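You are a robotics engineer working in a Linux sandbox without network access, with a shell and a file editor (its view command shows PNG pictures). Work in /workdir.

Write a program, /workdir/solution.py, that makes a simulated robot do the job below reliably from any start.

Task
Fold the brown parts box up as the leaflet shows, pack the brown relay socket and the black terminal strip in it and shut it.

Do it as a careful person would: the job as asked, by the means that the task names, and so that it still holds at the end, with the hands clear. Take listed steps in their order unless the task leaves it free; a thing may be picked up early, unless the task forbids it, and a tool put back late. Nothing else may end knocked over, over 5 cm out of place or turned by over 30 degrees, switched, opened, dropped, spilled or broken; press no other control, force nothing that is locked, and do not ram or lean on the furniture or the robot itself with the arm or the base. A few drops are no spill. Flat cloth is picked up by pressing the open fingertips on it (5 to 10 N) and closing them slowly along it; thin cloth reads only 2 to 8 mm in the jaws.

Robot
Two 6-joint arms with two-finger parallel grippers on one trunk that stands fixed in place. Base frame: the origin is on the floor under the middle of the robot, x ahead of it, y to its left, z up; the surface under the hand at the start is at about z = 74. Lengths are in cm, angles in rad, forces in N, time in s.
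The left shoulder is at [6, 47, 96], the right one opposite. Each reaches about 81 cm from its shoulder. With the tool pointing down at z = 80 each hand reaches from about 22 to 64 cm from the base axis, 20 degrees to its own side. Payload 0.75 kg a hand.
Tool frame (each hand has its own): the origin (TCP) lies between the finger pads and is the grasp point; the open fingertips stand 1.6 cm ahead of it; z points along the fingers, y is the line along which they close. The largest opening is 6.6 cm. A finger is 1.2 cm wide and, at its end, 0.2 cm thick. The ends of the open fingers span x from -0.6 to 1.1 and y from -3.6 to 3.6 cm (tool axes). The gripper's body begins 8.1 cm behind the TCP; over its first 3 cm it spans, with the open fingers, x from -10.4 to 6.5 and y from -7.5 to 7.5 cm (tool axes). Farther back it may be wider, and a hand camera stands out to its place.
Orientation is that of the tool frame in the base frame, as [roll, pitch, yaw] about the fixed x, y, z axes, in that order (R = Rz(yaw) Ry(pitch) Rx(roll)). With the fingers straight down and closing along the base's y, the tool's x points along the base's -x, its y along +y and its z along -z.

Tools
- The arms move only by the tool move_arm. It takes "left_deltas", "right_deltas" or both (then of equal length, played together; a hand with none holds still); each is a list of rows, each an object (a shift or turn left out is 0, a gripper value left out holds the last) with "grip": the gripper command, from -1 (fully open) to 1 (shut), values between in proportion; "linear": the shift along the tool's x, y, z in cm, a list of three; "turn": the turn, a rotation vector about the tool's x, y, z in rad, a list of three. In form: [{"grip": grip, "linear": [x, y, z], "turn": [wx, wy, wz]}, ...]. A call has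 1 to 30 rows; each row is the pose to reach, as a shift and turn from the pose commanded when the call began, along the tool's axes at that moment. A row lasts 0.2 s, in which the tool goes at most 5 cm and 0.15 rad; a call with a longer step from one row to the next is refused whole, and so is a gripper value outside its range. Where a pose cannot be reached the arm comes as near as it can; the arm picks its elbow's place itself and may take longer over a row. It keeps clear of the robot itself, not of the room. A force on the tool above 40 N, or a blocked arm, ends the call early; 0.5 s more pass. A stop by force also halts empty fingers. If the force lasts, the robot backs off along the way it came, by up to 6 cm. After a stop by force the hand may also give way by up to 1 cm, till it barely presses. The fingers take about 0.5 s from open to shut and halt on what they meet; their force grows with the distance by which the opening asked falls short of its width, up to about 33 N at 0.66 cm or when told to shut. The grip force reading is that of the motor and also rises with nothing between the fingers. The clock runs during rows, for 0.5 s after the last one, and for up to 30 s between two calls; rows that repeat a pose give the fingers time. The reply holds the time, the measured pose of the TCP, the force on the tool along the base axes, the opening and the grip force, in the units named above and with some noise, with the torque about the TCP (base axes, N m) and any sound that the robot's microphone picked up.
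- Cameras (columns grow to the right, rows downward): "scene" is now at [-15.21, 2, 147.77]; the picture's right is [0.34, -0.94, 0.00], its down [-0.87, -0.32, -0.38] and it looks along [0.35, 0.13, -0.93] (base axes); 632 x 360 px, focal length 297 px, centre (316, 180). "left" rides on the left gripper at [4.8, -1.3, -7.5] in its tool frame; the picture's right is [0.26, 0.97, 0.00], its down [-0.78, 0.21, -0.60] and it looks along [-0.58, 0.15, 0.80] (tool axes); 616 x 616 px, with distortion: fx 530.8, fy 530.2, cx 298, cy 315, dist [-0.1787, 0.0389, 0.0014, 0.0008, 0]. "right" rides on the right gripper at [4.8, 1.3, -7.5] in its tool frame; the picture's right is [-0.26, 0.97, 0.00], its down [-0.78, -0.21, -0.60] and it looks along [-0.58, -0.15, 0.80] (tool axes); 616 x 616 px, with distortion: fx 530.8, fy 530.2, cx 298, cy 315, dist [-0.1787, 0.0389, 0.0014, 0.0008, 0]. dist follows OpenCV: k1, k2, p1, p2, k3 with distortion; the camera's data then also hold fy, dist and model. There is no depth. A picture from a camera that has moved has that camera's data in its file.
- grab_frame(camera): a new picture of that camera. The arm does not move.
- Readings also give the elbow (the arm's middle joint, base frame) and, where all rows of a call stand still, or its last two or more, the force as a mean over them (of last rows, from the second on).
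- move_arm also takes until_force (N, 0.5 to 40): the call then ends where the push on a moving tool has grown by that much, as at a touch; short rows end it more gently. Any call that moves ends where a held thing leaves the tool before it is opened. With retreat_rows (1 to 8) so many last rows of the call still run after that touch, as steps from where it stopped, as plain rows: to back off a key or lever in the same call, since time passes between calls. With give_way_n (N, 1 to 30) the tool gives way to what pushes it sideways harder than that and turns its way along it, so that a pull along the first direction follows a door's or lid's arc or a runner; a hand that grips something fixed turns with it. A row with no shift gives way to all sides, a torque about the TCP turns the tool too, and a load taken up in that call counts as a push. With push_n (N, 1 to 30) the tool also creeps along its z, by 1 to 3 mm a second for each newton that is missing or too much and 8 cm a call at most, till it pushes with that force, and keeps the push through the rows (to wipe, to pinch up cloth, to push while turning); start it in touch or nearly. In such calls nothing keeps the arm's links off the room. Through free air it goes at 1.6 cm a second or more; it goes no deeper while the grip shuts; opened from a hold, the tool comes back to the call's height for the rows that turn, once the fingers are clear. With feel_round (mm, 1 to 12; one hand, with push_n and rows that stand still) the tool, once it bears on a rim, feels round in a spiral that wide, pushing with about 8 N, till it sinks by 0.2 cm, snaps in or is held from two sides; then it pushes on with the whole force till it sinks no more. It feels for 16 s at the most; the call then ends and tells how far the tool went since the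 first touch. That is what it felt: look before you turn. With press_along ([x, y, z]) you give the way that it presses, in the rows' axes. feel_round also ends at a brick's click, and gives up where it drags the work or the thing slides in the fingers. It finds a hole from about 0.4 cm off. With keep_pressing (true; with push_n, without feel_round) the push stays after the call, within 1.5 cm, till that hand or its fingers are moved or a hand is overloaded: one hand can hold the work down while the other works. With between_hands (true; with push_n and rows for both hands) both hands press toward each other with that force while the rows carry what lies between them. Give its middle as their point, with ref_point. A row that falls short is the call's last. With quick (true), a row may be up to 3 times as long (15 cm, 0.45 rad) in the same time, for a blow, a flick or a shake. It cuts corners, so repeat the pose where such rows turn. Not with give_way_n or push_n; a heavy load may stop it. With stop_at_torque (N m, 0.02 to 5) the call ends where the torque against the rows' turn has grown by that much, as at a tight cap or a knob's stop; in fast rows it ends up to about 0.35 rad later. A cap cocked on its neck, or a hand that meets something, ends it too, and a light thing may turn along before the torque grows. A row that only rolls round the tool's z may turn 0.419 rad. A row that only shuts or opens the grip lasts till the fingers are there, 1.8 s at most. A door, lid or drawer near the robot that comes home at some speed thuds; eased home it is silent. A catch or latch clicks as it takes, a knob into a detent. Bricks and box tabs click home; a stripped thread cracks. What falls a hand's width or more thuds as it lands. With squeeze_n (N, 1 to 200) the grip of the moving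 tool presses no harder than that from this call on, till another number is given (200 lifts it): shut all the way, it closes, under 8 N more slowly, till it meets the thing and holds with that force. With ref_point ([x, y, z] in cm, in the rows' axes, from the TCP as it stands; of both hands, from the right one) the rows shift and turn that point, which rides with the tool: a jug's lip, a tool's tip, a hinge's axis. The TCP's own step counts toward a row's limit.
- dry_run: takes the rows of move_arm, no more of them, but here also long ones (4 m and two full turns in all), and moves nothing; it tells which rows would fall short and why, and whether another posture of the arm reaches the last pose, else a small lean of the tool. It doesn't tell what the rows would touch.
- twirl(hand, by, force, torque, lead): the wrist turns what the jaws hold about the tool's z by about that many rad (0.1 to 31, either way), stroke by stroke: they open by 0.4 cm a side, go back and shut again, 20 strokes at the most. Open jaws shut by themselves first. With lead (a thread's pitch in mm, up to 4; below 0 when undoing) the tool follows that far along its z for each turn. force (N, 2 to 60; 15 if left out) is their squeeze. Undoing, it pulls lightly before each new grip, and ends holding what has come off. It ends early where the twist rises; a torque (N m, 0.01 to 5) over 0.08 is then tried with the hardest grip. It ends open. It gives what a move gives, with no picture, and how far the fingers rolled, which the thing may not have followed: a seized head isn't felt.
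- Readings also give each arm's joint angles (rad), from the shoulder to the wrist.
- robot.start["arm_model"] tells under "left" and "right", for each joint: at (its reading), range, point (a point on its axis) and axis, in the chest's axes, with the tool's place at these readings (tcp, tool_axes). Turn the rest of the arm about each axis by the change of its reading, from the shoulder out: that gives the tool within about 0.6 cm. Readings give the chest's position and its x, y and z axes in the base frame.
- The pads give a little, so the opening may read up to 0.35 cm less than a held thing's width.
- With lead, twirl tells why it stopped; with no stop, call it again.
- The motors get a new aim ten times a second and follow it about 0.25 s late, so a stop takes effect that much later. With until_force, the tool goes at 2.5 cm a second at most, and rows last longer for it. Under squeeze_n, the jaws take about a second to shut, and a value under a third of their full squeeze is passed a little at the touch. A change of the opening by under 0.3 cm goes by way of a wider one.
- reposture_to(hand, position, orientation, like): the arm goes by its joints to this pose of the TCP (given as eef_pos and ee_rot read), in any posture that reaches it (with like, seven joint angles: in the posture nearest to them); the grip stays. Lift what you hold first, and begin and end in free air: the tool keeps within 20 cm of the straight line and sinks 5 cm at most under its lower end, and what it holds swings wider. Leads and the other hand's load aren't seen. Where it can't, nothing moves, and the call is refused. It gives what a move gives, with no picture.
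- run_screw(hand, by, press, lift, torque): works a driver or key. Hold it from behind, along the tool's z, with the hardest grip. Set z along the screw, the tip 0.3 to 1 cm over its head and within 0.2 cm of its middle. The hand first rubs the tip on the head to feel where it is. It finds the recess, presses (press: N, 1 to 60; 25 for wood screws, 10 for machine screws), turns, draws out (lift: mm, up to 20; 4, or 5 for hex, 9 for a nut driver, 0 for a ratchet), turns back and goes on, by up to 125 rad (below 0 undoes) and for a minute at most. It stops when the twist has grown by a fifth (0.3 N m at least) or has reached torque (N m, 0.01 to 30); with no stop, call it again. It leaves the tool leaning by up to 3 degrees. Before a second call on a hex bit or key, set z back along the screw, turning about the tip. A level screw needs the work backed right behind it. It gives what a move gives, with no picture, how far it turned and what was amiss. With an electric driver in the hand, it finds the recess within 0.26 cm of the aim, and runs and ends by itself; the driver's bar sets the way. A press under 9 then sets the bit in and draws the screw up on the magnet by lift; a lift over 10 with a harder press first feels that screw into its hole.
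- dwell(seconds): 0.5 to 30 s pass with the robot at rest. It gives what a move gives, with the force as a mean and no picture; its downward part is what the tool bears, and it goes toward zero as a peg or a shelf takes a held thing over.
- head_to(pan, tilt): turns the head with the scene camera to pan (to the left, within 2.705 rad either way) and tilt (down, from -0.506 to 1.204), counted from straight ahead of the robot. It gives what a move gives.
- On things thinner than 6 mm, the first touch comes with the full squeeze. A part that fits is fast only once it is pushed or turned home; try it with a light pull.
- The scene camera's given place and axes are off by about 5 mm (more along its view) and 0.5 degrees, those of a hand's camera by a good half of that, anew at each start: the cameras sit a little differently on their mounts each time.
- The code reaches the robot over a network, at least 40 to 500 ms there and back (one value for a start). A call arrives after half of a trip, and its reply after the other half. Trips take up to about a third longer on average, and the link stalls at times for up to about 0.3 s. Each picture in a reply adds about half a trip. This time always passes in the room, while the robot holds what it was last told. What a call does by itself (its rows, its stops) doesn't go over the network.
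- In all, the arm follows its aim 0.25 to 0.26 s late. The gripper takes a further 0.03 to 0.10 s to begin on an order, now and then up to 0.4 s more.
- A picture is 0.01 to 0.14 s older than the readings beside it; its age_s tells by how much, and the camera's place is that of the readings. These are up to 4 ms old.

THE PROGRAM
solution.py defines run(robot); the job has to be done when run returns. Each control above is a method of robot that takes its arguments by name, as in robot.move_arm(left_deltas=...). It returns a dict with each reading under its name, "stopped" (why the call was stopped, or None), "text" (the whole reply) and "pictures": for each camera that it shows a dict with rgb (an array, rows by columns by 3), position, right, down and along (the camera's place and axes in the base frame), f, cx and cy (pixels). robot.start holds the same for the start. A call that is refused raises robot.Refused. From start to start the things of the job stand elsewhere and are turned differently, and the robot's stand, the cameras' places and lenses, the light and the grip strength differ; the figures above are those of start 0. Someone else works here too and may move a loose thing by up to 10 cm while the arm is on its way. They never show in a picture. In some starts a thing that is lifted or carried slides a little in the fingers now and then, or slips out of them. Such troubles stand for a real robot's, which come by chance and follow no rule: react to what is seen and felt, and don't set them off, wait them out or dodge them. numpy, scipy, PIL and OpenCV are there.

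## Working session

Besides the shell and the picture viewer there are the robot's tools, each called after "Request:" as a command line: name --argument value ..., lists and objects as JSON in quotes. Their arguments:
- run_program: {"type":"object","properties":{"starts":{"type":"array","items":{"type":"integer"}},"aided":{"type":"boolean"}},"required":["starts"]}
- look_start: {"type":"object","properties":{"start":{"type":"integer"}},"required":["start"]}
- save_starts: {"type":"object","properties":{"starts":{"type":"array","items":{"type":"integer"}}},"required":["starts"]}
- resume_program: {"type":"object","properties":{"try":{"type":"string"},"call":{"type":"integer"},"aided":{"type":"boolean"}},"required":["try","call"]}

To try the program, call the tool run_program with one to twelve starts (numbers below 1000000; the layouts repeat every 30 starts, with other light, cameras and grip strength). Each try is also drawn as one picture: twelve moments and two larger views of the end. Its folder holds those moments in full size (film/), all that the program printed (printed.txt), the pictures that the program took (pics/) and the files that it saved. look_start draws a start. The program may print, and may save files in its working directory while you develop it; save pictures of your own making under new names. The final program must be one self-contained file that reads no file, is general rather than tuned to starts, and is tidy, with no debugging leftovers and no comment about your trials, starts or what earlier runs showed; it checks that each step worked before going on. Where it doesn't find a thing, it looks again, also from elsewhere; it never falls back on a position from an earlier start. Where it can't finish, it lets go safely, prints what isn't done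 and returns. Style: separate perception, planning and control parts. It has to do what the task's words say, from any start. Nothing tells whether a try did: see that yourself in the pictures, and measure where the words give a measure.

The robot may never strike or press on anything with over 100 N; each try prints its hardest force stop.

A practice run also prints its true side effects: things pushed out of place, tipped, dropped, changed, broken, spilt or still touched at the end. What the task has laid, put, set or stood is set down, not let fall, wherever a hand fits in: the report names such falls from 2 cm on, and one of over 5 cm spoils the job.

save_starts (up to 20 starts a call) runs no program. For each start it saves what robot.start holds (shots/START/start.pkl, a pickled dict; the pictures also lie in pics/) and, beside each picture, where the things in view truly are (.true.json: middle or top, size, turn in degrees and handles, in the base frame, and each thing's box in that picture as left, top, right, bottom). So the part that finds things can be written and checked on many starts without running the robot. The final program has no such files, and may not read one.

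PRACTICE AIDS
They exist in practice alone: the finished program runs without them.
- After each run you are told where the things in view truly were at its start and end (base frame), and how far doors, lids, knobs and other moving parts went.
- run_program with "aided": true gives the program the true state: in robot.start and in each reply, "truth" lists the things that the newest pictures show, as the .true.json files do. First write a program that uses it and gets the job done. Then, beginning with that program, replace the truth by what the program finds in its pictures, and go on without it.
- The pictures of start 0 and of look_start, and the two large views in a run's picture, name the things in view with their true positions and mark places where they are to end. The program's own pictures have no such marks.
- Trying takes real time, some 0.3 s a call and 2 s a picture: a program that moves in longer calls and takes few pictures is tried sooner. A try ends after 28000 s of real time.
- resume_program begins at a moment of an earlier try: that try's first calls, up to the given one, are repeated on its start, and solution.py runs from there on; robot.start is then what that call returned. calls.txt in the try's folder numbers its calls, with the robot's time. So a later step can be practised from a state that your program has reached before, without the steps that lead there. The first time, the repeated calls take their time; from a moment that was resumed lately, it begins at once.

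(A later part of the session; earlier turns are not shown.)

```bash
cd /workdir; cat src/a_base.py src/c_planning.py
```

```text
"""Folds the parts box as the leaflet shows, packs the two parts in it and shuts it.

Geometry     a model of the blank's panels and of the arms
Perception   fits that model to the pictures and finds the parts
Planning     turns the box's state into waypoints for the hands
Control      plays waypoints on the soft joints
The job      runs the steps, checks each and tries it again if need be
"""
import math
import re
from contextlib import suppress
from functools import partial
from itertools import chain

import cv2
import numpy as np
from scipy.spatial.transform import Rotation

# ======================================================================
# Geometry (cm, N, s; angles of folds and leans in degrees)
# ======================================================================

UP = np.array([0.0, 0.0, 1.0])
NONE = np.zeros(3)
TABLE = 74.0
CARD = 0.3
OPEN = 6.6


def unit(v):
    v = np.asarray(v, float)
    return v / np.linalg.norm(v)


def sin(deg):
    return math.sin(math.radians(deg))


def cos(deg):
    return math.cos(math.radians(deg))


def wrap(deg, period=360.0):
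    return (deg + period / 2) % period - period / 2


def rodrigues(axis, rad):
    x, y, z = axis
    c, s = math.cos(rad), math.sin(rad)
    k = 1 - c
    return np.array([[c + x * x * k, x * y * k - z * s, x * z * k + y * s],
                     [y * x * k + z * s, c + y * y * k, y * z * k - x * s],
                     [z * x * k - y * s, z * y * k + x * s, c + z * z * k]])


def turn(axis, deg):
    return rodrigues(axis, math.radians(deg))


def exp_rot(v):
    angle = math.sqrt(v[0] ** 2 + v[1] ** 2 + v[2] ** 2)
    return rodrigues(np.asarray(v) / angle, angle) if angle > 1e-14 else np.eye(3)


def log_rot(rot):
    return Rotation.from_matrix(rot).as_rotvec()


def nearest_rot(matrix):
    u, _, v = np.linalg.svd(matrix)
    return u @ v


def upright(x_axis):
    """Tool orientation with the fingers straight down and the tool's x along x_axis."""
    x = unit([x_axis[0], x_axis[1], 0.0])
    return np.column_stack([x, np.cross(-UP, x), -UP])


def leaned(rot, toward, deg):
    """rot with the gripper's body leaned by deg toward a horizontal direction."""
    return turn(unit(np.cross(UP, toward)), deg) @ rot


def _panels():
    """The blank: name -> (parent, point on the crease, outward direction, outline).

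    Its frame lies in the middle of the base: u points to the front wall, w = z x u.
    """
    def strip(u0, w0, u1, w1):
        return [(u0, -w0), (u1, -w1), (u1, w1), (u0, w0)]

    panels = {
        'base': (None, None, None, strip(-7.7, 9.15, 7.65, 9.15)),
        'front': ('base', (7.65, 0), (1, 0), strip(7.65, 9.25, 13.15, 9.25)),
        'top': ('front', (13.15, 0), (1, 0), strip(13.15, 9.1, 13.8, 9.0)),
        'inner': ('top', (13.8, 0), (1, 0), strip(13.8, 8.88, 19.25, 8.62)),
        'back': ('base', (-7.7, 0), (-1, 0), strip(-7.7, 9.25, -13.2, 9.25)),
        'lid': ('back', (-13.2, 0), (-1, 0), strip(-13.2, 8.6, -27.4, 8.6)),
        'flap': ('lid', (-27.4, 0), (-1, 0), strip(-27.4, 8.3, -32.15, 7.05)),
    }
    ear = [(7.3, 9.5), (13.33, 9.5), (13.33, 13.5), (11.3, 14.48), (7.3, 14.48)]
    wing = [(-13.68, 8.6), (-14.27, 10.12), (-15.3, 11.3), (-16.9, 12.46), (-18.92, 13.41),
            (-24.95, 13.42), (-26.8, 8.6)]
    for s in (1, -1):
        panels['side', s] = ('base', (0, 9.15 * s), (0, s),
                             [(-7.3, 9.15 * s), (7.3, 9.15 * s), (7.3, 14.68 * s), (-7.3, 14.68 * s)])
        panels['wing', s] = ('lid', (0, 8.6 * s), (0, s), [(u, w * s) for u, w in wing])
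        for e in (1, -1):
            panels['ear', s, e] = (('side', s), (7.3 * e, 0), (e, 0), [(u * e, w * s) for u, w in ear])
    return panels


PANELS = _panels()
NEAR, FAR = 1, -1      # sign of w
FRONT, BACK = 1, -1    # sign of u


class Box:
    """Where the box lies and how far each crease is folded."""

    def __init__(self, x, y, heading, folds=None):
        self.x, self.y, self.heading = float(x), float(y), float(heading)
        self.folds = dict(folds) if folds else {name: 0.0 for name in PANELS if name != 'base'}
        self.rot = turn(UP, self.heading)
        self.U, self.W = self.rot[:, 0], self.rot[:, 1]
        self.origin = np.array([self.x, self.y, TABLE])

    def placed(self, x, y, heading):
        return Box(x, y, heading, self.folds)

    def toward(self, goal, share):
        origin = self.origin + share * (goal.origin - self.origin)
        return self.placed(origin[0], origin[1], self.heading + share * wrap(goal.heading - self.heading))

    def folded(self, folds):
        return Box(self.x, self.y, self.heading, {**self.folds, **folds})

    def at(self, u, w, z):
        return self.origin + self.rot @ np.array([u, w, z], float)

    def frames(self):
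        """For each panel (rot, shift) from flat coordinates (z = 0 in mid card) to the base frame."""
        frames = {'base': (self.rot, self.origin + CARD / 2 * UP)}
        for name, (parent, point, out, _) in PANELS.items():
            if parent:
                rot, shift = frames[parent]
                fold = turn((out[1], -out[0], 0), self.folds[name])
                pivot = np.array([point[0], point[1], 0.0])
                frames[name] = (rot @ fold, shift + rot @ (pivot - fold @ pivot))
        return frames

    def point(self, panel, u, w, z=0.0):
        rot, shift = self.frames()[panel]
        return rot @ np.array([u, w, z], float) + shift

    def holds(self, point):
        u, w, _ = (point - self.origin) @ self.rot
        return abs(u) < 7.5 and abs(w) < 9

    def corners(self):
        return [np.array([(u, w, 0) for u, w in PANELS[name][3]]) @ rot.T + shift
                for name, (rot, shift) in self.frames().items()]


class Part:
    """A part that stands on a level; its size is along its heading and across it."""

    def __init__(self, centre, level, heading, size):
        self.foot, self.heading, self.size = np.array([centre[0], centre[1], level], float), heading, size


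JOINTS = [0, 1, 3, 4, 5, 6]


class Kinematics:
    """An arm's chain, in terms of its joint readings; offsets say how far the true angles differ."""

    def __init__(self, model, offsets=0.0):
        chest = np.array([0, 0, 96.0])
        self.model = model
        self.home = np.array(model['at'])[JOINTS] - offsets
        self.limits = np.array(model['range'])[JOINTS]
        self.points = np.array(model['point'])[JOINTS] + chest
        self.axes = np.array([unit(model['axis'][j]) for j in JOINTS])
        self.tcp = np.array(model['tcp']) + chest
        self.tool = nearest_rot(np.array(model['tool_axes']).T)
        self.shoulder = self.points[1]

    def chain(self, q):
        """TCP, tool orientation, and the joints' axes and places."""
        rot, shift, axes, points = np.eye(3), np.zeros(3), [], []
        for axis, point, angle in zip(self.axes, self.points, q - self.home):
            axes.append(rot @ axis)
            points.append(rot @ point + shift)
            step = rodrigues(axis, angle)
            shift = shift + rot @ (point - step @ point)
            rot = rot @ step
        return rot @ self.tcp + shift, rot @ self.tool, np.array(axes), np.array(points)

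    def forward(self, q):
        pos, rot, axes, points = self.chain(q)
        return pos, rot, np.vstack([np.cross(axes, pos - points).T, axes.T])

    def weight(self, q):
        """The torque (N m) of the arm's own weight at each joint."""
        tcp, _, axes, points = self.chain(q)
        torque = np.zeros(6)
        for last, mass, middle in ((1, 0.8, (points[1] + points[2]) / 2), (2, 0.9, (points[2] + points[4]) / 2),
                                   (5, 0.9, 0.6 * points[4] + 0.4 * tcp)):
            torque[:last + 1] += 0.098 * mass * np.sum(np.cross(middle - points, -UP) * axes, axis=1)[:last + 1]
        return torque

    def inverse(self, pos, rot, q):
        """Joint angles near q for a pose, and whether they reach it."""
        q = np.array(q, float)
        weight = np.array([1, 1, 1, 20, 20, 20.0])
        for _ in range(40):
            p, r, jac = self.forward(q)
            error = np.r_[pos - p, log_rot(rot @ r.T)] * weight
            if np.linalg.norm(error) < 2e-3:
                break
            jac = jac * weight[:, None]
            step = np.linalg.solve(jac.T @ jac + 0.3 * np.eye(6), jac.T @ error)
            q = np.clip(q + step * min(1, 0.4 / np.abs(step).max()), *self.limits.T)
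        return q, np.linalg.norm(error) < 0.05 and q[2] > 0.15

    def posture(self, pos, rot):
        """The plainest joint angles for a pose (wrist least twisted), or None if it is out of reach."""
        reach = pos - 20 * rot[:, 2] - self.shoulder
        rest = self.tcp - self.shoulder
        swing = math.atan2(reach[1], reach[0]) - math.atan2(rest[1], rest[0])
        found = []
        for twist, roll in ((0, 0), (0, 2.2), (0, -2.2), (1.3, -1.3), (-1.3, 1.3)):
            q, reached = self.inverse(pos, rot, [self.home[0] + swing * self.axes[0][2], 0.6, 1.7, twist, 0.7, roll])
            if reached:
                found.append(q)
                if abs(q[3]) < 1.6 and abs(q[5]) < 2.7:
                    break
        return min(found, key=lambda q: abs(q[3]) + 3 * max(0, abs(q[5]) - 2.7), default=None)


class Trouble(Exception):
    """A step did not go as it should."""


class Way:
    """A waypoint: TCP pose, opening, and the force that the fingertips are to exert there."""

    def __init__(self, pos, rot, gap, force=NONE):
        self.pos, self.rot, self.gap, self.force = np.asarray(pos, float), rot, gap, force

    def but(self, shift=NONE, gap=None, force=None):
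        return Way(self.pos + shift, self.rot, self.gap if gap is None else gap,
                   self.force if force is None else force)

    def tip(self, toward=None):
        return self.pos + tip_offset(self.rot, self.gap, toward)

    def turned(self, pivot, rot):
        return Way(pivot + rot @ (self.pos - pivot), rot @ self.rot, self.gap, self.force)


def tip_offset(rot, gap, toward=None):
    """From the TCP to the tip of the finger on the side `toward` (None: midway between the tips)."""
    side = 0.0 if toward is None else np.sign(rot[:, 1] @ toward)
    return rot @ np.array([0.27, side * gap / 2, 1.6])


def tip_at(point, rot, gap, toward=None, force=NONE):
    return Way(point - tip_offset(rot, gap, toward), rot, gap, force)


def distance(a, b):
    """The shift (cm) and the turn (rad) between two waypoints."""
    return np.linalg.norm(b.pos - a.pos), np.linalg.norm(log_rot(a.rot.T @ b.rot))


def between(a, b, count):
    """count even steps from waypoint a to b."""
    spin = log_rot(a.rot.T @ b.rot)
    return [Way(a.pos + t * (b.pos - a.pos), a.rot @ exp_rot(t * spin), a.gap + t * (b.gap - a.gap),
                a.force + t * (b.force - a.force)) for t in np.arange(1, count + 1) / count]


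def interpolate(start, ways, step):
    rows = []
    for way in ways:
        shift, spin = distance(start, way)
        need = max(shift / step, spin / 0.125, abs(way.gap - start.gap) / 2.2, np.linalg.norm(way.force - start.force) / 10)
        rows += between(start, way, max(1, math.ceil(need - 1e-6)))
        start = way
    return rows


# ======================================================================
# Planning: the hands' waypoints for each step, from where the box and the parts are
# ======================================================================

SQUARE = 90.0          # the heading at which the box is worked on: front wall to the left
PLATFORM = 17.5        # the robot's own platform overhangs the table up to this x
REST = {'left': Way([26, 45, 100], upright([-1, 0, 0]), OPEN), 'right': Way([26, -47, 100], upright([-1, 0, 0]), OPEN)}
DRAG_SPOTS = {'left': [(u, w) for u in (16.5, 10.4) for w in (0, 4, -4)] + [(16.5, -7), (10.4, -7), (10.4, -11.5)],
              'right': [(u, w) for u in (-16, -10.4, -4) for w in (0, -5, 5)] + [(-10.4, -11.5)]}


class Places:
    """Where the box is put for each step: within both arms' reach, on the table and clear of the board."""

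    def __init__(self, around):
        y = min(-19.0, around.room(19, 52) - 21.5)
        self.side = {FAR: (34.5, y), NEAR: (max(40.3, min(around.edge, 26) + 16.5), y)}
        self.front = (32.0, min(y, around.room(27, 37) - 25))
        y = min(-10.0, around.room(19, 50) - 12)
        self.roll, self.lid, self.wing = (31.0, y), (35.5, y), (34.8, y)


def bearing(box, u, w, x_axis, lean, gap):
    """The fingertips on the flat card at (u, w), the hand leaning toward its own x."""
    return tip_at(box.at(u, w, CARD + 0.3 * abs(sin(lean))), leaned(upright(x_axis), x_axis, lean), gap)


def astride(box, panel, u, w, along, flip, gap):
    """The jaws on both sides of a panel, with the tips at (u, w) and pointing along it."""
    rot, shift = box.frames()[panel]
    z, y = rot @ unit([along[0], along[1], 0]), flip * rot[:, 2]
    return tip_at(rot @ np.array([u, w, 0]) + shift, np.column_stack([np.cross(y, z), y, z]), gap)


def lengthwise(box, lean):
    """The hand closing along the box's length, its body leaning toward the front."""
    return leaned(upright(box.W), box.U, lean)


def arc(begin, end):
    """The angles on the way from one to another."""
    return np.linspace(begin, end, math.ceil(abs(end - begin) / 6.5) + 1)[1:]


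def drawn_back(way, by):
    return way.but(-by * way.rot[:, 2], force=NONE)


def feasible(kin, way):
    """Within reach with some to spare, and with the gripper's body clear of the robot's platform."""
    body = np.array([(x, y, -8.0) for x, y in ((6.5, 0), (-11, 0), (0, 7.5), (0, -7.5))]) @ way.rot.T + way.pos
    if np.any((body[:, 0] < PLATFORM + 2) & (body[:, 2] < 87)) or np.linalg.norm(way.pos - 20 * way.rot[:, 2] - kin.shoulder) > 59:
        return False
    q = kin.posture(way.pos, way.rot)
    return q is not None and q[1] < kin.limits[1, 1] - 0.03


def first_feasible(kin, options):
    """The first option (a list of waypoints) that the arm can follow."""
    for ways in options:
        if all(feasible(kin, way) for way in ways):
            return ways
    raise Trouble('it is out of reach')


def viewpoint(hand, target, distance, rot):
    """The waypoint at which the hand's camera looks at a target."""
    side = 1 if hand == 'right' else -1
    camera, sight = np.array([4.8, 1.3 * side, -7.5]), np.array([-0.58, -0.15 * side, 0.8])
    return Way(target - rot @ (camera + distance * sight), rot, OPEN)


def survey_ways(box, hand):
    """Viewpoints around the flat blank in postures varied enough to tell the joints' offsets apart."""
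    U, W = box.U, box.W
    views = {'right': [(-14, 3, 28, -W - 0.4 * U, -U, 10), (-2, -9, 20, -U, -U, 0), (-4, 4, 24, -U, -U, 18), (0, 0, 36, -U, -U, 0),
                       (-20, -5, 24, W, U, 10), (-22, -6, 26, W, -U, 45), (-24, 2, 24, U, -U, 30), (0, 0, 33, U, -U, 30)],
             'left': [(12, 2, 22, -W, U, 20), (2, 0, 30, U, U, 22), (12, 7, 19, U, U, 0), (8, 0, 33, U, U, 0),
< truncated lines 374-401 >
...ount + 1)]
    pull = 0.45 * abs(way.force[2]) * min(1.0, np.linalg.norm(tips[-1] - tips[0]) / 0.5)
    rows = [way.but(b - tips[0], force=way.force + pull * unit(b - a + 1e-9)) for a, b in zip(tips, tips[1:])]
    return [way.but(force=rows[0].force)] + rows + [rows[-1], rows[-1].but(force=way.force)]


def side_grips(kin, box, goal):
    """The right hand astride the raised far side: at the box's place and at the goal."""
    def grip(b, lean):
        return astride(b.folded({('side', FAR): 93}), ('side', FAR), -2, -12.4, (sin(lean), cos(lean)), 1, 3)

    return first_feasible(kin, ([grip(box, lean), grip(goal, lean)] for lean in (0, 18, 32)))


def wall_grips(kin, box, goal):
    """The left hand astride the finished front wall: at the box's place and at the goal."""
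    def grip(b, w, lean):
        return tip_at(b.at(7.33, w, 2.5), leaned(upright(b.W), b.W, lean), 3)

    options = ((1.5, 15), (3, 25), (3, 35), (-2, 15), (-4.5, 15))
    return first_feasible(kin, ([grip(box, w, lean), grip(goal, w, lean)] for w, lean in options))


def ledge(box, u, z, w=3):
    """The backs of the left hand's shut fingers toward the top of the front wall."""
    return tip_at(box.at(u, w, z), lengthwise(box, 56), 0)


class SidePlan:
    """A side is first prised off the table, then pushed up and far enough over to stay upright."""

    U = -4.0

    def __init__(self, box, side):
        self.box, self.side, self.out = box, side, side * box.W
        self.crease = box.at(self.U, 9.15 * side, 0)
        self.rot = leaned(leaned(upright(-box.U), -box.U, 30), self.out, 4)

    def straddle(self, tilt):
        """One fingertip on the table just outside the edge, the other on the card at the crease."""
        return tip_at(self.crease + 5.93 * self.out, leaned(upright(-self.box.U), self.out, tilt), OPEN, self.out)

    def prise(self, way, pivot, angles):
        return [way.but(force=-19 * UP).turned(pivot, turn(np.cross(self.out, UP), a)) for a in angles]

    def hold(self, kin):
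        box = self.box
        return first_feasible(kin, ([bearing(box, u, -0.5 - 1.5 * self.side, turn(UP, 15) @ box.U, lean, 4.5)]
                                    for u, lean in ((5.5, 40), (6.5, 44), (9, 44), (11, 44))))[0]

    def at(self, r, z, force=NONE):
        return tip_at(self.crease + r * self.out + z * UP, self.rot, OPEN, self.out, force)

    def across(self, angle):
        return -sin(angle) * self.out + cos(angle) * UP

    def under_edge(self, angle):
        return self.at(5.55 * cos(angle), max(0, 5.55 * sin(angle) - 1.1), 3 * self.across(angle) - 2 * self.out)

    def on_face(self, angle):
        return self.at(4.6 * cos(angle) + 0.15 * sin(angle), 4.6 * sin(angle) + 0.15 - 0.15 * cos(angle), 3 * self.across(angle))

    def rise(self):
        return [self.at(5.4, 0.4), *map(self.under_edge, range(20, 80, 8)), *map(self.on_face, range(85, 136, 10))]

    def angle(self, way):
        """The side's angle, by the place of the fingertip that pushes it."""
        tip = way.tip(self.out) - self.crease
        return math.degrees(math.atan2(tip[2] - 0.15, tip @ self.out)) + 2

    def further(self, angle, force):
        return self.on_face(angle).but(force=-force * (cos(28) * UP + sin(28) * self.out))

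    def leave(self):
        return [self.on_face(a).but(force=NONE) for a in range(140, 89, -15)] + [self.at(3, 5), self.at(3.5, 8)]


class EarPlan:
    """An ear is pinched lightly, swung far past square and brought back to it."""

    LEAST, TOP = -22, 157      # the range through which the wrist rolls along

    def __init__(self, box, side, end):
        self.box, self.side, self.end, self.name = box, side, end, ('ear', side, end)
        self.begin = box.folds[self.name]

    def at(self, angle, gap, inward=0.0):
        side, end = self.side, self.end
        lean = 24 if (side, end) == (NEAR, FRONT) else 0
        place, roll = (astride(self.box.folded({('side', side): 91, self.name: a}), self.name, 11.6 * end, 12.7 * side,
                               (end * sin(lean), -side * cos(lean)), -end, gap) for a in (angle, max(angle, self.LEAST)))
        return tip_at(place.tip() - inward * side * self.box.W, roll.rot, gap)

    def swing(self):
        begin = max(self.begin, self.LEAST)
        angles = np.linspace(begin, self.TOP, math.ceil((self.TOP - begin) / 7) + 1)
        return [self.at(a, 0.33, np.interp(a, (60, 110), (0.2, 0.6)) * (a > begin)) for a in angles]

    def leave(self):
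        last = self.at(90, 1.6).but(0.65 * self.end * self.box.U)
        return [self.at(self.TOP - 10, 1.0, 0.6), *[self.at(a, 1.6, 0.4) for a in np.linspace(self.TOP - 17, 100, 6)],
                last, last, last.but(gap=3), last.but(6 * UP, 3)]


class FrontPlan:
    """The front wall is raised by its free end; then the inner wall is rolled over the ears and pressed home."""

    W = 1.0

    def __init__(self, box):
        self.box, self.curled = box, box.folds['top'] + box.folds['inner'] > 60

    def tilted(self, way):
        """A grip on the far side, after rolling the box about its near crease so that its front edge lifts."""
        return way.turned(self.box.at(0, 8.5, 0), turn(self.box.U, -13))

    def under(self, angle, r=9.7):
        box = self.box.folded({'front': angle, 'top': 0, 'inner': 0})
        lean, gap = np.interp(angle, (40, 80), (45, 31)), np.interp(angle, (20, 45), (OPEN, 3.0))
        return tip_at(box.point('front', 7.65 + r, 0, -0.15), lengthwise(box, lean), gap, box.U)

    def push(self, front, top, inner, r, lean, gap=None):
        """The inner fingertip on the inner wall; the outer one backs the front wall unless gap is given."""
        box = self.box
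        tip = box.folded({'front': front, 'top': top, 'inner': inner}).point('inner', 13.8 + r, self.W, -CARD / 2)
        if gap is None:
            gap = min(6.5, (7.9 - (tip - box.origin) @ box.U) / cos(lean))
        return tip_at(tip, lengthwise(box, lean), gap, -box.U)

    def backing(self, front):
        """The outer fingertip on the front wall, the inner one above an inner wall that is curled already."""
        tip = self.box.folded({'front': front}).point('front', 7.65 + 4.5, self.W, -CARD / 2)
        return tip_at(tip, lengthwise(self.box, 63), 6.5, self.box.U)

    def approach(self):
        folds = self.box.folds
        if self.curled:
            return drawn_back(self.backing(folds['front'] - 12), 5)
        return self.push(folds['front'], folds['top'], folds['inner'], 4.0, 30, 6.5).but(2.2 * self.box.U)

    def raise_wall(self):
        folds = self.box.folds
        if self.curled:
            return [self.backing(a) for a in np.linspace(folds['front'] - 12, 88, 7)]
        path = [(60, 2, 1, 4.0, 30), (75, 3, 2, 3.5, 30), (86, 6, 4, 2.7, 30), (89, 20, 8, 2.4, 30), (89, 35, 12, 2.5, 31),
                (89, 48, 16, 2.9, 32)]
        return [self.push(a, max(t, min(folds['top'], 48)), max(i, min(folds['inner'], 16)), r, lean, 6.5)
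                for a, t, i, r, lean in path if a > min(folds['front'], 80)] + [self.push(88, 55, 20, 3.3, 32, 6)]

    def roll(self):
        return [self.push(90, *pose) for pose in ((60, 22, 3.5, 32), (75, 28, 3.8, 25), (85, 35, 4, 17), (90, 45, 4.2, 9),
                                                  (90, 55, 4.4, 3), (90, 65, 4.5, 0))]

    def pinch(self, gap, z, lean=0, force=NONE):
        """The jaws astride the double wall, the outer fingertip on the front wall at height z."""
        return tip_at(self.box.at(7.85, self.W, z), lengthwise(self.box, lean), gap, self.box.U, force)

    def flat_on_top(self, w):
        return tip_at(self.box.at(5.3, w, 6.5), lengthwise(self.box, 80), OPEN, -UP)


class LidPlan:
    """The back wall and the lid are raised by the flap; then the wings and the flap are swung in."""

    def __init__(self, box):
        self.box = box

    def tilted(self, way):
        """A grip on the front wall, after tipping the box forward so that the flap lifts."""
        return way.turned(self.box.at(7.8, 0, 0), turn(self.box.W, 8))

    def under(self, back, gap):
        box = self.box.folded({'back': back, 'lid': 0, 'flap': 0})
        return tip_at(box.point('flap', -29.3, -2.5, -0.15), lengthwise(box, -58), gap, -UP)

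    def on_flap(self, gap, **folds):
        return astride(self.box.folded({'lid': 0, 'flap': 0} | folds), 'flap', -29.3, -2.5, (1, 0), 1, gap)

    def over(self, lid, lean, gap):
        box = self.box.folded({'back': 91, 'lid': lid, 'flap': 0})
        return tip_at(box.point('flap', -29.3, -2.5, -0.2), lengthwise(box, lean), gap, -box.U)

    def raise_back(self):
        return ([self.under(a, np.interp(a, (8, 32), (OPEN, 1.2))) for a in range(8, 33, 6)]
                + [self.on_flap(1.2, back=a) for a in range(38, 91, 7)]
                + [self.over(*pose) for pose in ((12, 0, 1.5), (24, 0, 2.2), (36, 0, 2.8), (48, -4, 3.3), (58, -8, 3.6))])

    def leave_back(self):
        last = self.on_flap(5, back=45, lid=30)
        return [self.over(40, -4, 3.3), self.on_flap(4, back=65, lid=32), last, drawn_back(last, 6)]

    def wing(self, side, angle, gap):
        name = ('wing', side)
        return astride(self.box.folded({name: angle}), name, -24.0, 12.1 * side, (cos(28), -side * sin(28)), -side, gap)

    def flap(self, angle, gap):
        """On the flap; the lid sinks as it is swung, to keep the hand within reach."""
        folds = self.box.folds
        back = np.interp(angle, (folds['flap'] + 20, max(90, folds['flap'] + 40)), (folds['back'], 55 - folds['lid']))
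        return self.on_flap(gap, back=back, lid=folds['lid'], flap=angle)


class ShutPlan:
    """The right hand raises the back wall and lowers the lid while the left one steers the flap in."""

    def __init__(self, box):
        self.box = box

    def ease_side(self, force):
        """From inside, the fingertips bend the far side outward so that its wing will pass."""
        box = self.box
        inside = tip_at(box.at(3, -6.3, 4.2), lengthwise(box, -8), 0)
        push = inside.but(-2 * box.W, force=-force * box.W)
        return [inside.but(18 * UP), inside, inside.but(-1.2 * box.W), *[push] * 4, inside, inside.but(18 * UP)]

    def behind(self, back, lid, lean, gap, r=4.5):
        tip = self.box.folded({'back': back, 'lid': lid}).point('lid', -13.2 - r, 0, -0.2)
        return tip_at(tip, lengthwise(self.box, -lean), gap, self.box.U)

    def approach(self):
        start = self.behind(self.box.folds['back'], self.box.folds['lid'], 74, 0.5, 4.8)
        return [start.but(-14 * self.box.U + 12 * UP), start.but(-12 * self.box.U + UP), start.but(-1.5 * self.box.U), start]

    @staticmethod
    def span(lid):
        """The lean and opening at which one fingertip is on the lid, at radius r, and one on the upright back wall."""
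        r = np.interp(lid, (35, 75), (4.6, 5.7))
        down, behind = 1.7 + r * cos(lid) + 0.2 * sin(lid), r * sin(lid) + 0.2 - 0.2 * cos(lid)
        return math.degrees(math.atan2(down, behind)), math.hypot(down, behind), r

    def cradle(self, lid, down=0, forward=0):
        return self.behind(90, lid, *self.span(lid)).but(force=-down * UP + forward * self.box.U)

    def raise_back(self):
        back, lid = self.box.folds['back'], self.box.folds['lid']
        return [self.behind(a, lid, min(lean, self.span(lid)[0] + 90 - a), gap)
                for a, lean, gap in ((45, 74, 1.5), (58, 72, 3), (70, 72, 4.5), (85, 70, 5.9))
                if a > min(back, 80)] + [self.cradle(lid + 3, 1, 2)]

    def lower_lid(self):
        path = ((38, 1, 2), (44, 1, 2), (50, 2, 2), (56, 2, 2), (61, 2, 1))
        return [self.cradle(*pose) for pose in path if pose[0] > min(self.box.folds['lid'] + 3, 60)]

    def horn(self, lid, flap, push):
        """The left hand's shut fingers against the flap's edge, their backs upright like a shoehorn."""
        box = self.box
        edge = box.folded({'back': 90, 'lid': lid, 'flap': flap}).point('flap', -32.15, 0, -0.15)
        tip = np.r_[edge[:2], max(edge[2] - 1.8, TABLE + 6.2)]
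        return tip_at(tip, lengthwise(box, 25), 0).but(0.2 * box.U, force=-push * box.U)

    def bend_flap(self):
        """Both hands' waypoints: the lid is held while the flap is pushed in over the front wall."""
        return ([self.horn(61, a, np.interp(a, (62, 87), (0, 3))) for a in np.linspace(62, 103, 8)],
                [self.cradle(61, force, min(3, force)) for force in np.linspace(2, 4.5, 8)])

    def guide_flap(self, push):
        """Both hands' waypoints: the flap slides down the shoehorn."""
        return ([self.horn(65, 105, push), self.horn(70, 104, push), self.horn(70, 102, push)],
                [self.cradle(66, 6, 3), self.cradle(72, 7, 3), self.cradle(77, 7, 3)])


class PackPlan:
    """A part is taken across two sides that have room beside them and set down at w in the box."""

    def __init__(self, kin, box, part, others, w):
        def crowding(grip):
            tips = [grip.tip(side * grip.rot[:, 1]) for side in (1, -1)]
            return max([0] + [5 - np.linalg.norm((tip - other.foot)[:2]) for tip in tips for other in others])

        options = []
        for lean, off in ((22, 70), (30, 70), (37, 60), (18, 115)):
            for quarter in (0, 2, 1, 3):
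                toward = turn(UP, part.heading + 90 * quarter)[:, 0]
                if toward @ unit((kin.shoulder - part.foot) * (1, 1, 0)) > cos(off):
                    gap = min(OPEN, part.size[1 - quarter % 2] + 2.4)
                    grip = tip_at(part.foot + 0.55 * UP, leaned(upright(toward), toward, lean), gap)
                    height = CARD + 0.6 + 2.7 * sin(abs(lean - 26))
                    options += [[grip.but(6 * UP), grip, tip_at(box.at(u, w, height), leaned(upright(box.U), box.U, 26), 0)]
                                for u in (0.3, 1.0)]
        _, self.grip, self.drop = first_feasible(kin, sorted(options, key=lambda ways: round(crowding(ways[1]))))
        self.box = box

    def carry(self):
        """Waypoints that keep low, and rise only to pass the front wall."""
        low = self.drop.but(15 * self.box.U + 4.2 * UP)
        return low, [self.drop.but(12 * self.box.U + 6.6 * UP), self.drop.but(2.5 * self.box.U + 6.6 * UP), self.drop.but(3 * UP)]


def viewpoints_over(kin, spot):
    """Viewpoints for the left camera that show a spot clear of the fingers, steepest first."""
    ways = []
    for swing, lean, distance in ((0, -20, 22), (40, -20, 22), (0, -8, 24), (40, -8, 24), (0, 5, 26), (130, -25, 26), (-130, -25, 26)):
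        x_axis = turn(UP, swing) @ unit((kin.shoulder - spot) * (1, 1, 0))
        ways.append(viewpoint('left', spot - 2.5 * x_axis, distance, leaned(upright(x_axis), x_axis, lean)))
    return [way for way in ways if way.tip()[2] > TABLE + 8 and feasible(kin, way)]


def search_spots(box):
    """A round for the left camera: over the box and the table beside it."""
    return [box.at(u, w, 1) for u, w in ((0, 0), (18, 0), (20, -13), (33, -13), (33, 0), (46, 0), (46, -13))]
```

```bash
cd /workdir; sed -n 1,330p src/e_job.py
```

```text
# ======================================================================
# The job: each step acts, looks whether it worked, and is tried again if not
# ======================================================================

def around(box, name, width, step):
    return {name: (box.folds[name] - width, box.folds[name] + width, step)}


class Job:
    def __init__(self, robot):
        self.body, self.eyes = Body(robot), Eyes()
        self.left, self.right = self.body.left, self.body.right
        self.box = self.places = None
        self.calibrated = self.locked = self.jammed = False
        self.doubts, self.packed = [], []      # creases that the present step changes; places of the parts in the box

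    def steps(self):
        """(what it is, the action, the test that it is done, tries) in the leaflet's order."""
        steps = [('finding the blank', self.survey, lambda: self.places, 3),
                 ('lining the blank up', self.calibrate, lambda: self.calibrated, 4)]
        for side in (FAR, NEAR):
            steps += [('raising a side', partial(self.raise_side, side), partial(self.is_folded, ('side', side), 86), 8)]
        for side in (NEAR, FAR):
            steps += [('turning the ears in', partial(self.turn_ears, side), partial(self.ears_in, side), 4)]
        steps += [('raising the front wall', self.raise_front, partial(self.is_folded, 'front', 22), 4),
                  ('rolling the inner wall over', self.roll_inner, lambda: self.locked, 6),
                  ('raising the back wall', self.raise_back, lambda: self.lid_angle() > 45, 4)]
        steps += self.lid_steps()
        for count in (1, 2):
            steps += [('packing a part', self.pack, lambda count=count: len(self.packed) >= count, 6)]
        return steps + [('shutting the lid', self.shut, lambda: self.box.folds['back'] > 80 and self.lid_angle() > 170, 3)]

    def lid_steps(self):
        wings = [('folding a wing', partial(self.fold_wing, side), partial(self.is_folded, ('wing', side), 85), 4)
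                 for side in (NEAR, FAR)]
        return wings + [('folding the flap', self.fold_flap, partial(self.is_folded, 'flap', 40), 4)]

    def is_folded(self, name, least):
        return self.box.folds[name] >= least

    def work(self, what, act, done, tries):
        for attempt in range(tries):
            try:
                act(attempt)
            except Trouble as trouble:
                print(f'{what}: {trouble}')
                self.withdraw()
                self.review()
            if done():
                return
        raise Trouble(what)

    # ------------------------------------------------------------------ looking

    def look(self, camera):
        picture = self.body.robot.grab_frame(camera=camera)['pictures'][camera]
        if camera == 'scene':
            return self.eyes.view(camera, picture)
        arm = getattr(self.body, camera)
        return self.eyes.view(camera, picture, arm.nominal, arm.measured_joints(), arm.read('finger_gap'))

    def observe(self, *doubts, hand=None):
        views = [self.look('scene')] + ([self.look(hand.name)] if hand else [])
        box = track(self.box, views, doubts)
        if box is None:
            raise Trouble('the box does not look as it should')
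        self.box = box

    def confirm(self, *doubts, hand=None):
        """Look once more with the hands in place, before they touch."""
        before = self.box
        self.observe(*doubts, hand=hand)
        if np.linalg.norm(self.box.origin - before.origin) > 1.6 or abs(wrap(self.box.heading - before.heading)) > 6:
            raise Trouble('the box has been moved')

    def expect(self, folds):
        self.box = self.box.folded(folds)

    def review(self):
        """After a trouble: look at all the creases that the present step may have changed."""
        if self.box:
            try:
                self.observe(*self.doubts)
            except Trouble as trouble:
                print(trouble)

    def survey(self, attempt):
        self.body.robot.head_to(pan=(0, 0.3, -0.3)[attempt], tilt=0.9)
        self.body.travel(REST['left'], REST['right'])
        view = self.look('scene')
        box = track(locate(Box(40, -10, 0), view, 40, np.arange(-180, 180, 4)), [view], [])
        if box is None:
            raise Trouble('it is not in sight')
        self.box, self.places = box, Places(Surroundings(view, box))

    def calibrate(self, attempt):
        self.bring(*self.places.side[FAR], tolerance=1.5)
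        self.body.travel(REST['left'], REST['right'])
        self.observe()
        before, views = self.box, []
        for arm in (self.right, self.left):
            for way in survey_ways(before, arm.name):
                if feasible(arm.kin, way):
                    arm.travel(way)
                    views.append(self.look(arm.name))
            arm.travel(REST[arm.name])
        views.append(self.look('scene'))
        if agreement(before, views[-1:])[0] < 0.88:
            raise Trouble('the blank has been moved')
        self.box = self.eyes.calibrate(before, views)
        if agreement(self.box, views[:-1])[0] < 0.85:
            raise Trouble('the cameras do not agree')
        for arm in (self.left, self.right):
            arm.calibrate(self.eyes.errors[arm.name][6:])
        self.places, self.calibrated = Places(Surroundings(views[-1], self.box)), True

    # ------------------------------------------------------------------ holding and moving the box

    def withdraw(self):
        """Let go and take both hands clear, last the one that holds the box down."""
        for arm in sorted((self.right, self.left), key=lambda arm: arm.way.force.any()):
            try:
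                loose = arm.way.but(UP * (arm.way.force[2] < -8), min(OPEN, arm.read('finger_gap') + 1.2), NONE)
                arm.go(loose, squeeze_n=200)
                if loose.tip()[2] < TABLE + 24:
                    self.back_off(arm)
                arm.travel(REST[arm.name])
            except Trouble as trouble:
                print(trouble)

    def back_off(self, arm):
        out = drawn_back(arm.way, 6)
        high = out.but(max(0, TABLE + 14 - out.tip()[2]) * UP + 0.15 * (arm.kin.shoulder - out.pos) * (1, 1, 0))
        arm.go(*next((ways for ways in ([out, high], [out]) if arm.solve(interpolate(arm.way, ways, 3.5))), [arm.way.but(7 * UP)]))

    def hold(self, arm, way, force):
        arm.lift()
        arm.travel(way.but(8 * UP), way.but(0.8 * UP))
        arm.settle(0.3)
        arm.press(way, force)

    def is_at(self, goal, tolerance):
        return np.linalg.norm(self.box.origin - goal.origin) < tolerance and abs(wrap(self.box.heading - goal.heading)) < 3 * tolerance

    def bring(self, x, y, tolerance=1.0):
        """Put the box in a place, by whichever hold its state allows."""
        goal = self.box.placed(x, y, SQUARE)
        for _ in range(3):
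            if self.is_at(goal, tolerance):
                return
            if self.locked:
                self.carry(self.left, wall_grips, goal)
            elif self.box.folds['side', FAR] > 60:
                self.carry(self.right, side_grips, goal)
            else:
                self.drag(goal, tolerance)
            self.observe()
        if not self.is_at(goal, 1.5 * tolerance):
            raise Trouble('the box did not come to its place')

    def drag(self, goal, tolerance):
        goal, ways = drag_ways({'left': self.left.kin, 'right': self.right.kin}, self.box, goal)
        ways = dict(zip((self.left, self.right), ways))
        self.body.travel(*[way.but(7 * UP) for way in ways.values()])
        self.confirm()
        for arm, way in ways.items():
            arm.go(way.but(2 * UP))
            arm.press(way.but(0.8 * UP), 9)
        for _ in range(4):
            shift, spin = np.linalg.norm(goal.origin - self.box.origin), abs(wrap(goal.heading - self.box.heading))
            count = 2 + math.ceil(max(shift / 1.3, spin / 3))
            self.body.play({arm: drag_path(arm.way, self.box, goal, count) for arm in ways})
            self.box = self.box.placed(goal.x, goal.y, goal.heading)
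            self.observe()
            if self.is_at(goal, 0.6 * tolerance) or not self.is_at(goal, 4):
                break
        self.body.both(*[[arm.way.but(0.6 * UP, force=NONE), arm.way.but(9 * UP, force=NONE)] for arm in ways])

    def take(self, arm, grips, goal):
        """Pinch the box and slide it to the goal; the hand stays shut on it."""
        start = grips(arm.kin, self.box, goal)[0]
        arm.lift()
        arm.travel(start.but(7 * UP))
        self.confirm()
        start, end = grips(arm.kin, self.box, goal)
        arm.go(start.but(7 * UP), start)
        arm.settle(0.25)
        arm.go(start.but(gap=0))
        arm.go(end.but(gap=0), step=2)
        arm.settle(0.2)
        self.box = self.box.placed(goal.x, goal.y, goal.heading)

    def let_go(self, arm):
        arm.go(arm.way.but(gap=3), arm.way.but(7 * UP, 3))

    def carry(self, arm, grips, goal):
        self.clear(self.left if arm is self.right else self.right)
        self.take(arm, grips, goal)
        self.let_go(arm)

    def clear(self, arm):
        """Take a hand off the box and out of the other's way."""
        arm.lift()
        if np.linalg.norm(arm.way.pos - self.box.origin) < 27:
            way = bearing(self.box, 26, 0, self.box.U, 25, OPEN).but(13 * UP) if arm is self.left else REST['right']
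            arm.travel(way if feasible(arm.kin, way) else REST[arm.name])

    # ------------------------------------------------------------------ sides and ears

    def raise_side(self, side, attempt):
        name = ('side', side)
        ears = [{('ear', side, end): (-76, 20, 3)} for end in (FRONT, BACK)]
        self.doubts = [{name: (0, 104, 2)}, *ears]
        self.bring(*self.places.side[side])
        self.clear(self.left)
        if self.box.folds[name] < 8:
            self.prise(side, (2.5, 3.2, 1.8, 3.7, 1.2, 2.8, 4.2, 2.2)[attempt])
        self.right.travel(SidePlan(self.box, side).at(6.7, 6.5))
        self.confirm({name: (0, 104, 2)}, hand=self.right)
        if self.box.folds[name] < 6:
            raise Trouble('it has sprung flat again')
        self.fold_over(side, 8 + 6 * (self.box.folds[name] > 60))
        self.expect({name: 92, ('ear', side, FRONT): -35, ('ear', side, BACK): -35})
        self.observe({name: (0, 104, 2)}, *ears, hand=self.right)

    def prise(self, side, tilt):
        arm = self.right
        arm.travel(SidePlan(self.box, side).straddle(tilt).but(6 * UP))
        self.confirm(hand=arm)
        plan = SidePlan(self.box, side)
        down = plan.straddle(tilt)
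        arm.go(down.but(0.8 * UP))
        arm.settle()
        arm.press(down.but(0.1 * UP), 15)
        arm.go(arm.way.but(gap=4.88), squeeze_n=12)
        way, pivot = arm.way, arm.measured().tip(-plan.out)
        for angles in ((0, 0.4, 0.8, 1.2, 1.6, 2, 2.5, 3, 3.7, 4.5, 6, 8, 11), np.linspace(15, 36, 6)):
            if arm.read('finger_gap') > 5.05:
                arm.go(*plan.prise(way, pivot, angles), step=1)
        caught = arm.read('finger_gap') > 5.05
        arm.go(arm.way.but(0.4 * UP, force=NONE), arm.way.but(0.4 * UP, OPEN, NONE), rest=1)
        arm.go(arm.way.but(3 * UP), squeeze_n=200)
        self.expect({('side', side): 15 * caught})

    def fold_over(self, side, seconds):
        plan, arm = SidePlan(self.box, side), self.right
        self.hold(self.left, plan.hold(self.left.kin), 20)
        self.left.go(self.left.way.but(force=self.left.way.force + 3 * plan.out))
        arm.go(plan.at(6.7, 5), plan.at(6.5, 0.45), step=1.5)
        arm.settle(0.2)
        arm.go(*plan.rise(), step=1)
        arm.settle(0.2)
        for force in range(13, 21):
            angle = plan.angle(arm.measured())
            if angle > 153:
                break
            arm.go(plan.further(min(158, angle + 5), force), rest=5)
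        self.body.wait(seconds)
        arm.go(*plan.leave())

    def ear_in(self, side, end):
        return self.box.folds['ear', side, end] >= (80 if end == FRONT else 84)

    def ears_in(self, side):
        return self.ear_in(side, FRONT) and self.ear_in(side, BACK)

    def turn_ears(self, side, attempt):
        arm = self.right
        self.doubts = [{('ear', side, end): (-76, 112, 3)} for end in (FRONT, BACK)]
        self.bring(*self.places.side[side])
        self.hold(self.left, bearing(self.box, 18.2, 0, self.box.U, 37, OPEN), 15)
        for end in (BACK, FRONT):
            if not self.ear_in(side, end):
                plan = EarPlan(self.box, side, end)
                arm.travel(plan.at(plan.begin, 3).but(7 * UP))
                self.confirm(around(self.box, plan.name, 15, 3))
                plan = EarPlan(self.box, side, end)
                arm.go(plan.at(plan.begin, 3).but(7 * UP), plan.at(plan.begin, 3))
                arm.settle(0.25)
                arm.go(*plan.swing())
                self.body.wait((6 if end == FRONT else 12) + 5 * attempt)
                arm.go(*plan.leave())
                self.expect({plan.name: 88})
        arm.travel(overhead(self.box))
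        self.observe(around(self.box, ('side', side), 8, 2), *self.doubts, hand=arm)

    # ------------------------------------------------------------------ the double front wall

    def raise_front(self, attempt):
        left, right = self.left, self.right
        self.doubts = [{'front': (0, 80, 3)}]
        self.clear(left)
        self.take(right, side_grips, self.box.placed(*self.places.front, SQUARE))
        self.observe()
        plan, grip = FrontPlan(self.box), right.way
        outside = plan.under(3.6, 12.8)
        left.travel(outside.but(8 * UP), outside)
        left.settle(0.2)
        right.go(plan.tilted(grip), step=1)
        right.settle(0.2)
        left.go(plan.under(4.5, 10.2), plan.under(7), step=1)
        right.go(grip, step=1)
        left.go(*map(plan.under, range(12, 83, 7)), step=2)
        self.body.wait(2)
        left.go(*map(plan.under, (70, 60, 50)), drawn_back(plan.under(45), 6))
        self.expect({'front': 42})
        self.clear(left)
        self.observe(*self.doubts)
        if self.box.folds['front'] >= 22:
            goal = self.box.placed(*self.places.roll, SQUARE)
            right.go(grip.but(goal.origin - self.box.origin), step=2)
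            right.settle(0.2)
            self.box = self.box.placed(goal.x, goal.y, self.box.heading)
        self.let_go(right)
        self.observe(*self.doubts)

    def roll_inner(self, attempt):
        left = self.left
        self.doubts = [{'front': (20, 95, 5), 'top': (0, 90, 10)}, {'inner': (0, 90, 6)}]
        self.bring(*self.places.roll, tolerance=1.3)
        self.hold(self.right, bearing(self.box, -4.5, 0, self.box.U, -28, 0.8), 12)
        left.travel(FrontPlan(self.box).approach().but(5 * UP + 2 * self.box.U))
        self.confirm(around(self.box, 'front', 12, 3), hand=left)
        plan = FrontPlan(self.box)
        if self.box.folds['front'] < 84:
            left.go(plan.approach())
            left.settle(0.2)
            left.go(*plan.raise_wall(), step=0.8)
```

```bash
cd /workdir; sed -n 330,581p src/e_job.py
```

```text
            left.go(*plan.raise_wall(), step=0.8)
            left.go(*plan.roll(), step=0.6)
            self.close_wall(plan)
        self.expect({'front': 90, 'top': 90, 'inner': 90})
        for w in (1, 5, -3):
            top = plan.flat_on_top(w)
            left.go(top.but(2.5 * UP), top.but(0.6 * UP))
            left.settle()
            left.press(top, 18 + attempt)
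            self.body.wait(5)
            left.lift(3)
            if self.body.clicks >= 2:
                break
        left.go(wall_grips(left.kin, self.box, self.box)[0].but(8 * UP))
        self.observe({'front': (40, 95, 5)}, hand=left)
        if self.box.folds['front'] < 84:
            raise Trouble('it has sprung open')
        if not self.body.clicks and attempt < 4:
            raise Trouble('the tabs have not clicked home')
        self.locked = True
        self.expect({name: 90 for name in self.box.folds if name in ('front', 'top', 'inner') or name[0] in ('side', 'ear')})

    def close_wall(self, plan):
        """Pinch the inner wall shut against the front wall, rocking its tabs past the base."""
        left = self.left
        left.go(plan.pinch(2.8, 0.9, 0, -3 * UP), step=0.4, rest=2)
        z = left.measured().tip()[2] - TABLE
        left.go(plan.pinch(2.3, z + 0.1), plan.pinch(1.5, z + 0.3, 2), step=1)
        left.go(left.way.but(gap=0), rest=3)
        for up, lean in ((0.7, 5), (0.5, -2), (0.7, 5), (0.5, -2)):
            if left.read('finger_gap') > 1.0:
                left.go(plan.pinch(1.1, z + up, lean).but(gap=0), rest=3)
        left.go(plan.pinch(0.9, z, -2, -10 * UP).but(gap=0), rest=3)
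        closed = left.read('finger_gap') < 1.3
        left.go(plan.pinch(1.2, 1.0), plan.pinch(1.8, 1.0).but(0.3 * self.box.U), rest=1)
        if not closed:
            raise Trouble('the inner wall has jammed')
        left.go(left.way.but(gap=2.5), left.way.but(7 * UP, 2.5))

    # ------------------------------------------------------------------ back wall, wings and flap

    def hold_wall(self):
        if not self.left.way.force.any():
            self.left.travel(ledge(self.box, 7, 12))
            self.confirm()
            self.left.go(ledge(self.box, 7, 8), ledge(self.box, 6.6, 6.6))
            self.left.settle(0.25)
            self.left.press(ledge(self.box, 6.6, 5.9), 14)

    def lid_doubts(self):
        return [around(self.box, 'back', 16, 4) | around(self.box, 'lid', 12, 4), {'flap': (-32, 56, 4)}]

    def raise_back(self, attempt):
        left, right = self.left, self.right
        self.doubts = [{'back': (0, 70, 5), 'lid': (0, 50, 5)}]
        self.clear(right)
        self.take(left, wall_grips, self.box.placed(*self.places.lid, SQUARE))
        self.observe()
        plan, grip = LidPlan(self.box), left.way
        outside = plan.under(3, OPEN).but(-6 * self.box.U)
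        right.travel(outside.but(10 * UP), outside)
        left.go(plan.tilted(grip))
        right.go(plan.under(3, OPEN), step=1.5)
        left.go(grip)
        self.let_go(left)
        self.hold_wall()
        plan = LidPlan(self.box)
        right.go(*plan.raise_back(), step=2.5)
        self.body.wait(6)
        right.go(*plan.leave_back())
        self.expect({'back': 45, 'lid': 30})
        self.observe(*self.doubts)

    def swing(self, at, angles, gaps, seconds):
        """Pinch a panel at the first angle, hold it at the second and let it go at the third; gaps are for there and back."""
        arm, (begin, top, end) = self.right, angles
        arm.travel(drawn_back(at(begin, 4), 6), at(begin, 4))
        arm.settle(0.25)
        arm.go(at(begin, gaps[0]))
        arm.go(*[at(a, gaps[0]) for a in arc(begin, top)])
        self.body.wait(seconds)
        arm.go(*[at(a, gaps[1]) for a in arc(top, end)])
        arm.go(at(end, 2.8), rest=2)
        arm.go(drawn_back(arm.way, 6))

    def fold_wing(self, side, attempt):
        name = ('wing', side)
        self.doubts = [*self.lid_doubts(), {name: (-10, 110, 3)}]
        place, tolerance = (self.places.wing, 0.6) if attempt else (self.places.lid, 1.5)
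        self.bring(*place, tolerance=tolerance)
        self.hold_wall()
        self.swing(partial(LidPlan(self.box).wing, side), (self.box.folds[name], 157, 102), (0, 0), 25)
        self.expect({name: 91})
        self.observe(*self.doubts, hand=self.right)

    def fold_flap(self, attempt):
        self.doubts = self.lid_doubts()
        self.bring(*self.places.lid, tolerance=1.5)
        self.hold_wall()
        self.swing(LidPlan(self.box).flap, (self.box.folds['flap'], 108, 66), (0.33, 1.4), 2 + 4 * attempt)
        self.expect({'flap': 54, 'back': 56 - self.box.folds['lid']})
        self.observe(*self.doubts)

    # ------------------------------------------------------------------ packing and shutting

    def loose_parts(self, camera, centre, half, scale):
        """The parts that a camera sees outside the box, those on the board first; notes those inside."""
        parts = find_parts(self.look(camera), centre, half, scale)
        inside = [(part.foot - self.box.origin) @ self.box.rot for part in parts if self.box.holds(part.foot)]
        self.packed = max(inside, self.packed, key=len)
        parts = [part for part in parts
                 if np.linalg.norm((part.foot - self.left.kin.shoulder)[:2]) < 76 and not self.box.holds(part.foot)]
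        return sorted(parts, key=lambda part: (-part.foot[2], np.linalg.norm(part.foot - self.box.origin)))

    def search(self):
        """What the left hand's camera finds on a round over the table."""
        for spot in search_spots(self.box):
            ways = viewpoints_over(self.left.kin, spot)
            if ways and len(self.packed) < 2:
                self.left.travel(ways[-1])
                yield from self.loose_parts('left', spot, 14, 8)

    def examine(self, part):
        """The part as the left hand's camera shows it from close by, or None if it is none."""
        for way in viewpoints_over(self.left.kin, part.foot)[:3]:
            self.left.travel(way)
            for seen in find_parts(self.look('left'), part.foot, 11, 12):
                if 3.9 < seen.size[0] < 6 and 1.5 < seen.size[1] < 5.4 and np.linalg.norm(seen.foot - part.foot) < 3:
                    return seen
        return None

    def withdraw_gently(self):
        self.left.lift()
        self.body.travel(REST['left'], REST['right'])

    def pack(self, attempt):
        left = self.left
        self.doubts = self.lid_doubts()
        self.bring(*self.places.lid, tolerance=1.5)
        self.withdraw_gently()
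        self.observe()
        parts = self.loose_parts('scene', (45, 10), 42, 4)
        part = len(self.packed) < 2 and next(filter(None, map(self.examine, chain(parts, self.search()))), None)
        if len(self.packed) >= 2:
            return
        if not part:
            raise Trouble('no part is in sight')
        w = -3.4 if self.packed and self.packed[0][1] > 0 else 3.4
        plan = PackPlan(left.kin, self.box, part, [p for p in parts if np.linalg.norm(p.foot - part.foot) > 3], w)
        left.travel(plan.grip.but(6 * UP), plan.grip.but(2.5 * UP))
        left.settle()
        if not is_there(self.look('left'), part):
            raise Trouble('the part has been moved')
        left.go(plan.grip, step=1.5)
        if left.lag() > left.BLOCKED:
            raise Trouble('a finger has landed on the part')
        left.settle()
        left.go(left.way.but(gap=0), squeeze_n=25, rest=2)
        width = left.read('finger_gap')
        if not 1.3 < width < 5.8:
            left.go(plan.grip, squeeze_n=200)
            raise Trouble('the part is not in the jaws')
        low, over = plan.carry()
        for ways in ([left.way.but(2.8 * UP)], [low], over):
            left.go(*ways, step=2.5)
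            if left.read('finger_gap') < width - 1.2:
                raise Trouble('the part has slipped out')
        left.go(plan.drop.but(0.8 * UP), step=1.5)
        left.settle(0.25)
        left.go(plan.drop.but(force=-2 * UP), step=0.4, rest=1)
        loose = left.way.but(gap=min(OPEN, width + 1.0), force=NONE)
        left.go(loose, rest=2, squeeze_n=200)
        left.go(drawn_back(loose, 3), drawn_back(loose, 3).but(8 * UP))
        self.withdraw_gently()
        if not is_there(self.look('scene'), Part(plan.drop.tip(), TABLE + CARD, 0, (3, 3))):
            raise Trouble('the part does not lie where it was put')
        self.packed.append(np.array([0, w, 0]))

    def lid_angle(self):
        """From 0, flat on the table, to 180, shut."""
        return self.box.folds['back'] + self.box.folds['lid']

    def shut(self, attempt):
        if self.jammed:
            for step in self.lid_steps():
                self.work(*step)
        self.doubts = [{'back': (10, 95, 5), 'lid': (15, 100, 5)}, {'flap': (0, 96, 6)}]
        self.observe(*self.lid_doubts())
        self.bring(*self.places.lid, tolerance=1.5)
        self.hold_wall()
        if self.lid_angle() < 88:
            self.right.travel(*ShutPlan(self.box).ease_side(3 + attempt))
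            self.right.travel(REST['right'])
        self.confirm()
        self.lower_lid()
        plan = ShutPlan(self.box)
        self.tuck_flap(plan, 3 + attempt)
        self.press_lid(plan)

    def lower_lid(self):
        right, plan = self.right, ShutPlan(self.box)
        right.travel(*plan.approach())
        right.go(*plan.raise_back(), step=1)
        right.go(*plan.lower_lid(), step=0.5)
        self.jammed = right.lag() > right.BLOCKED
        if self.jammed:
            raise Trouble('the wings do not go in')
        right.settle()
        self.expect({'back': 90, 'lid': 61})
        self.observe(*self.lid_doubts())

    def tuck_flap(self, plan, push):
        left, U = self.left, self.box.U
        horn, cradle = plan.bend_flap()
        left.go(left.way.but(0.5 * UP, force=NONE), left.way.but(1.5 * UP + 4.5 * U, force=NONE), horn[0].but(1.5 * U))
        self.body.both(horn, cradle, step=1.5)
        self.body.both(*plan.guide_flap(push), step=0.3)
        for force in range(10, 23, 3):
            self.right.go(plan.cradle(78, force, 1), rest=2)
            self.expect({'lid': 77, 'flap': 100})
            self.observe({'back': (82, 90, 4), 'lid': (58, 94, 3)})
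            if self.lid_angle() > 165:
                return
        raise Trouble('the flap does not go in')

    def press_lid(self, plan):
        left, right = self.left, self.right
        self.body.both([left.way.but(1.5 * self.box.U + 0.8 * UP, force=NONE), ledge(self.box, 11, 9, 0)],
                       [plan.cradle(80, 7)], step=1.5)
        right.go(plan.cradle(85, 7), plan.cradle(90, 7), step=0.5, rest=2)
        self.expect({'lid': 90, 'flap': 90})
        top = ledge(self.box, 4.5, 5.9, 0)
        left.go(top.but(4 * UP), top.but(UP))
        left.press(top, 10)
        self.body.wait(15)
        right.go(drawn_back(right.way, 6))
        self.withdraw_gently()
        self.body.wait(4)
        self.observe(*self.doubts)


def run(robot):
    job = Job(robot)
    steps = job.steps()
    for index, step in enumerate(steps):
        try:
            job.work(*step)
        except (Trouble, robot.Refused):
            job.withdraw()
            print('Not done:', ', '.join(dict.fromkeys(what for what, *_ in steps[index:])))
            return
    print('The box is folded, packed and shut.')
```

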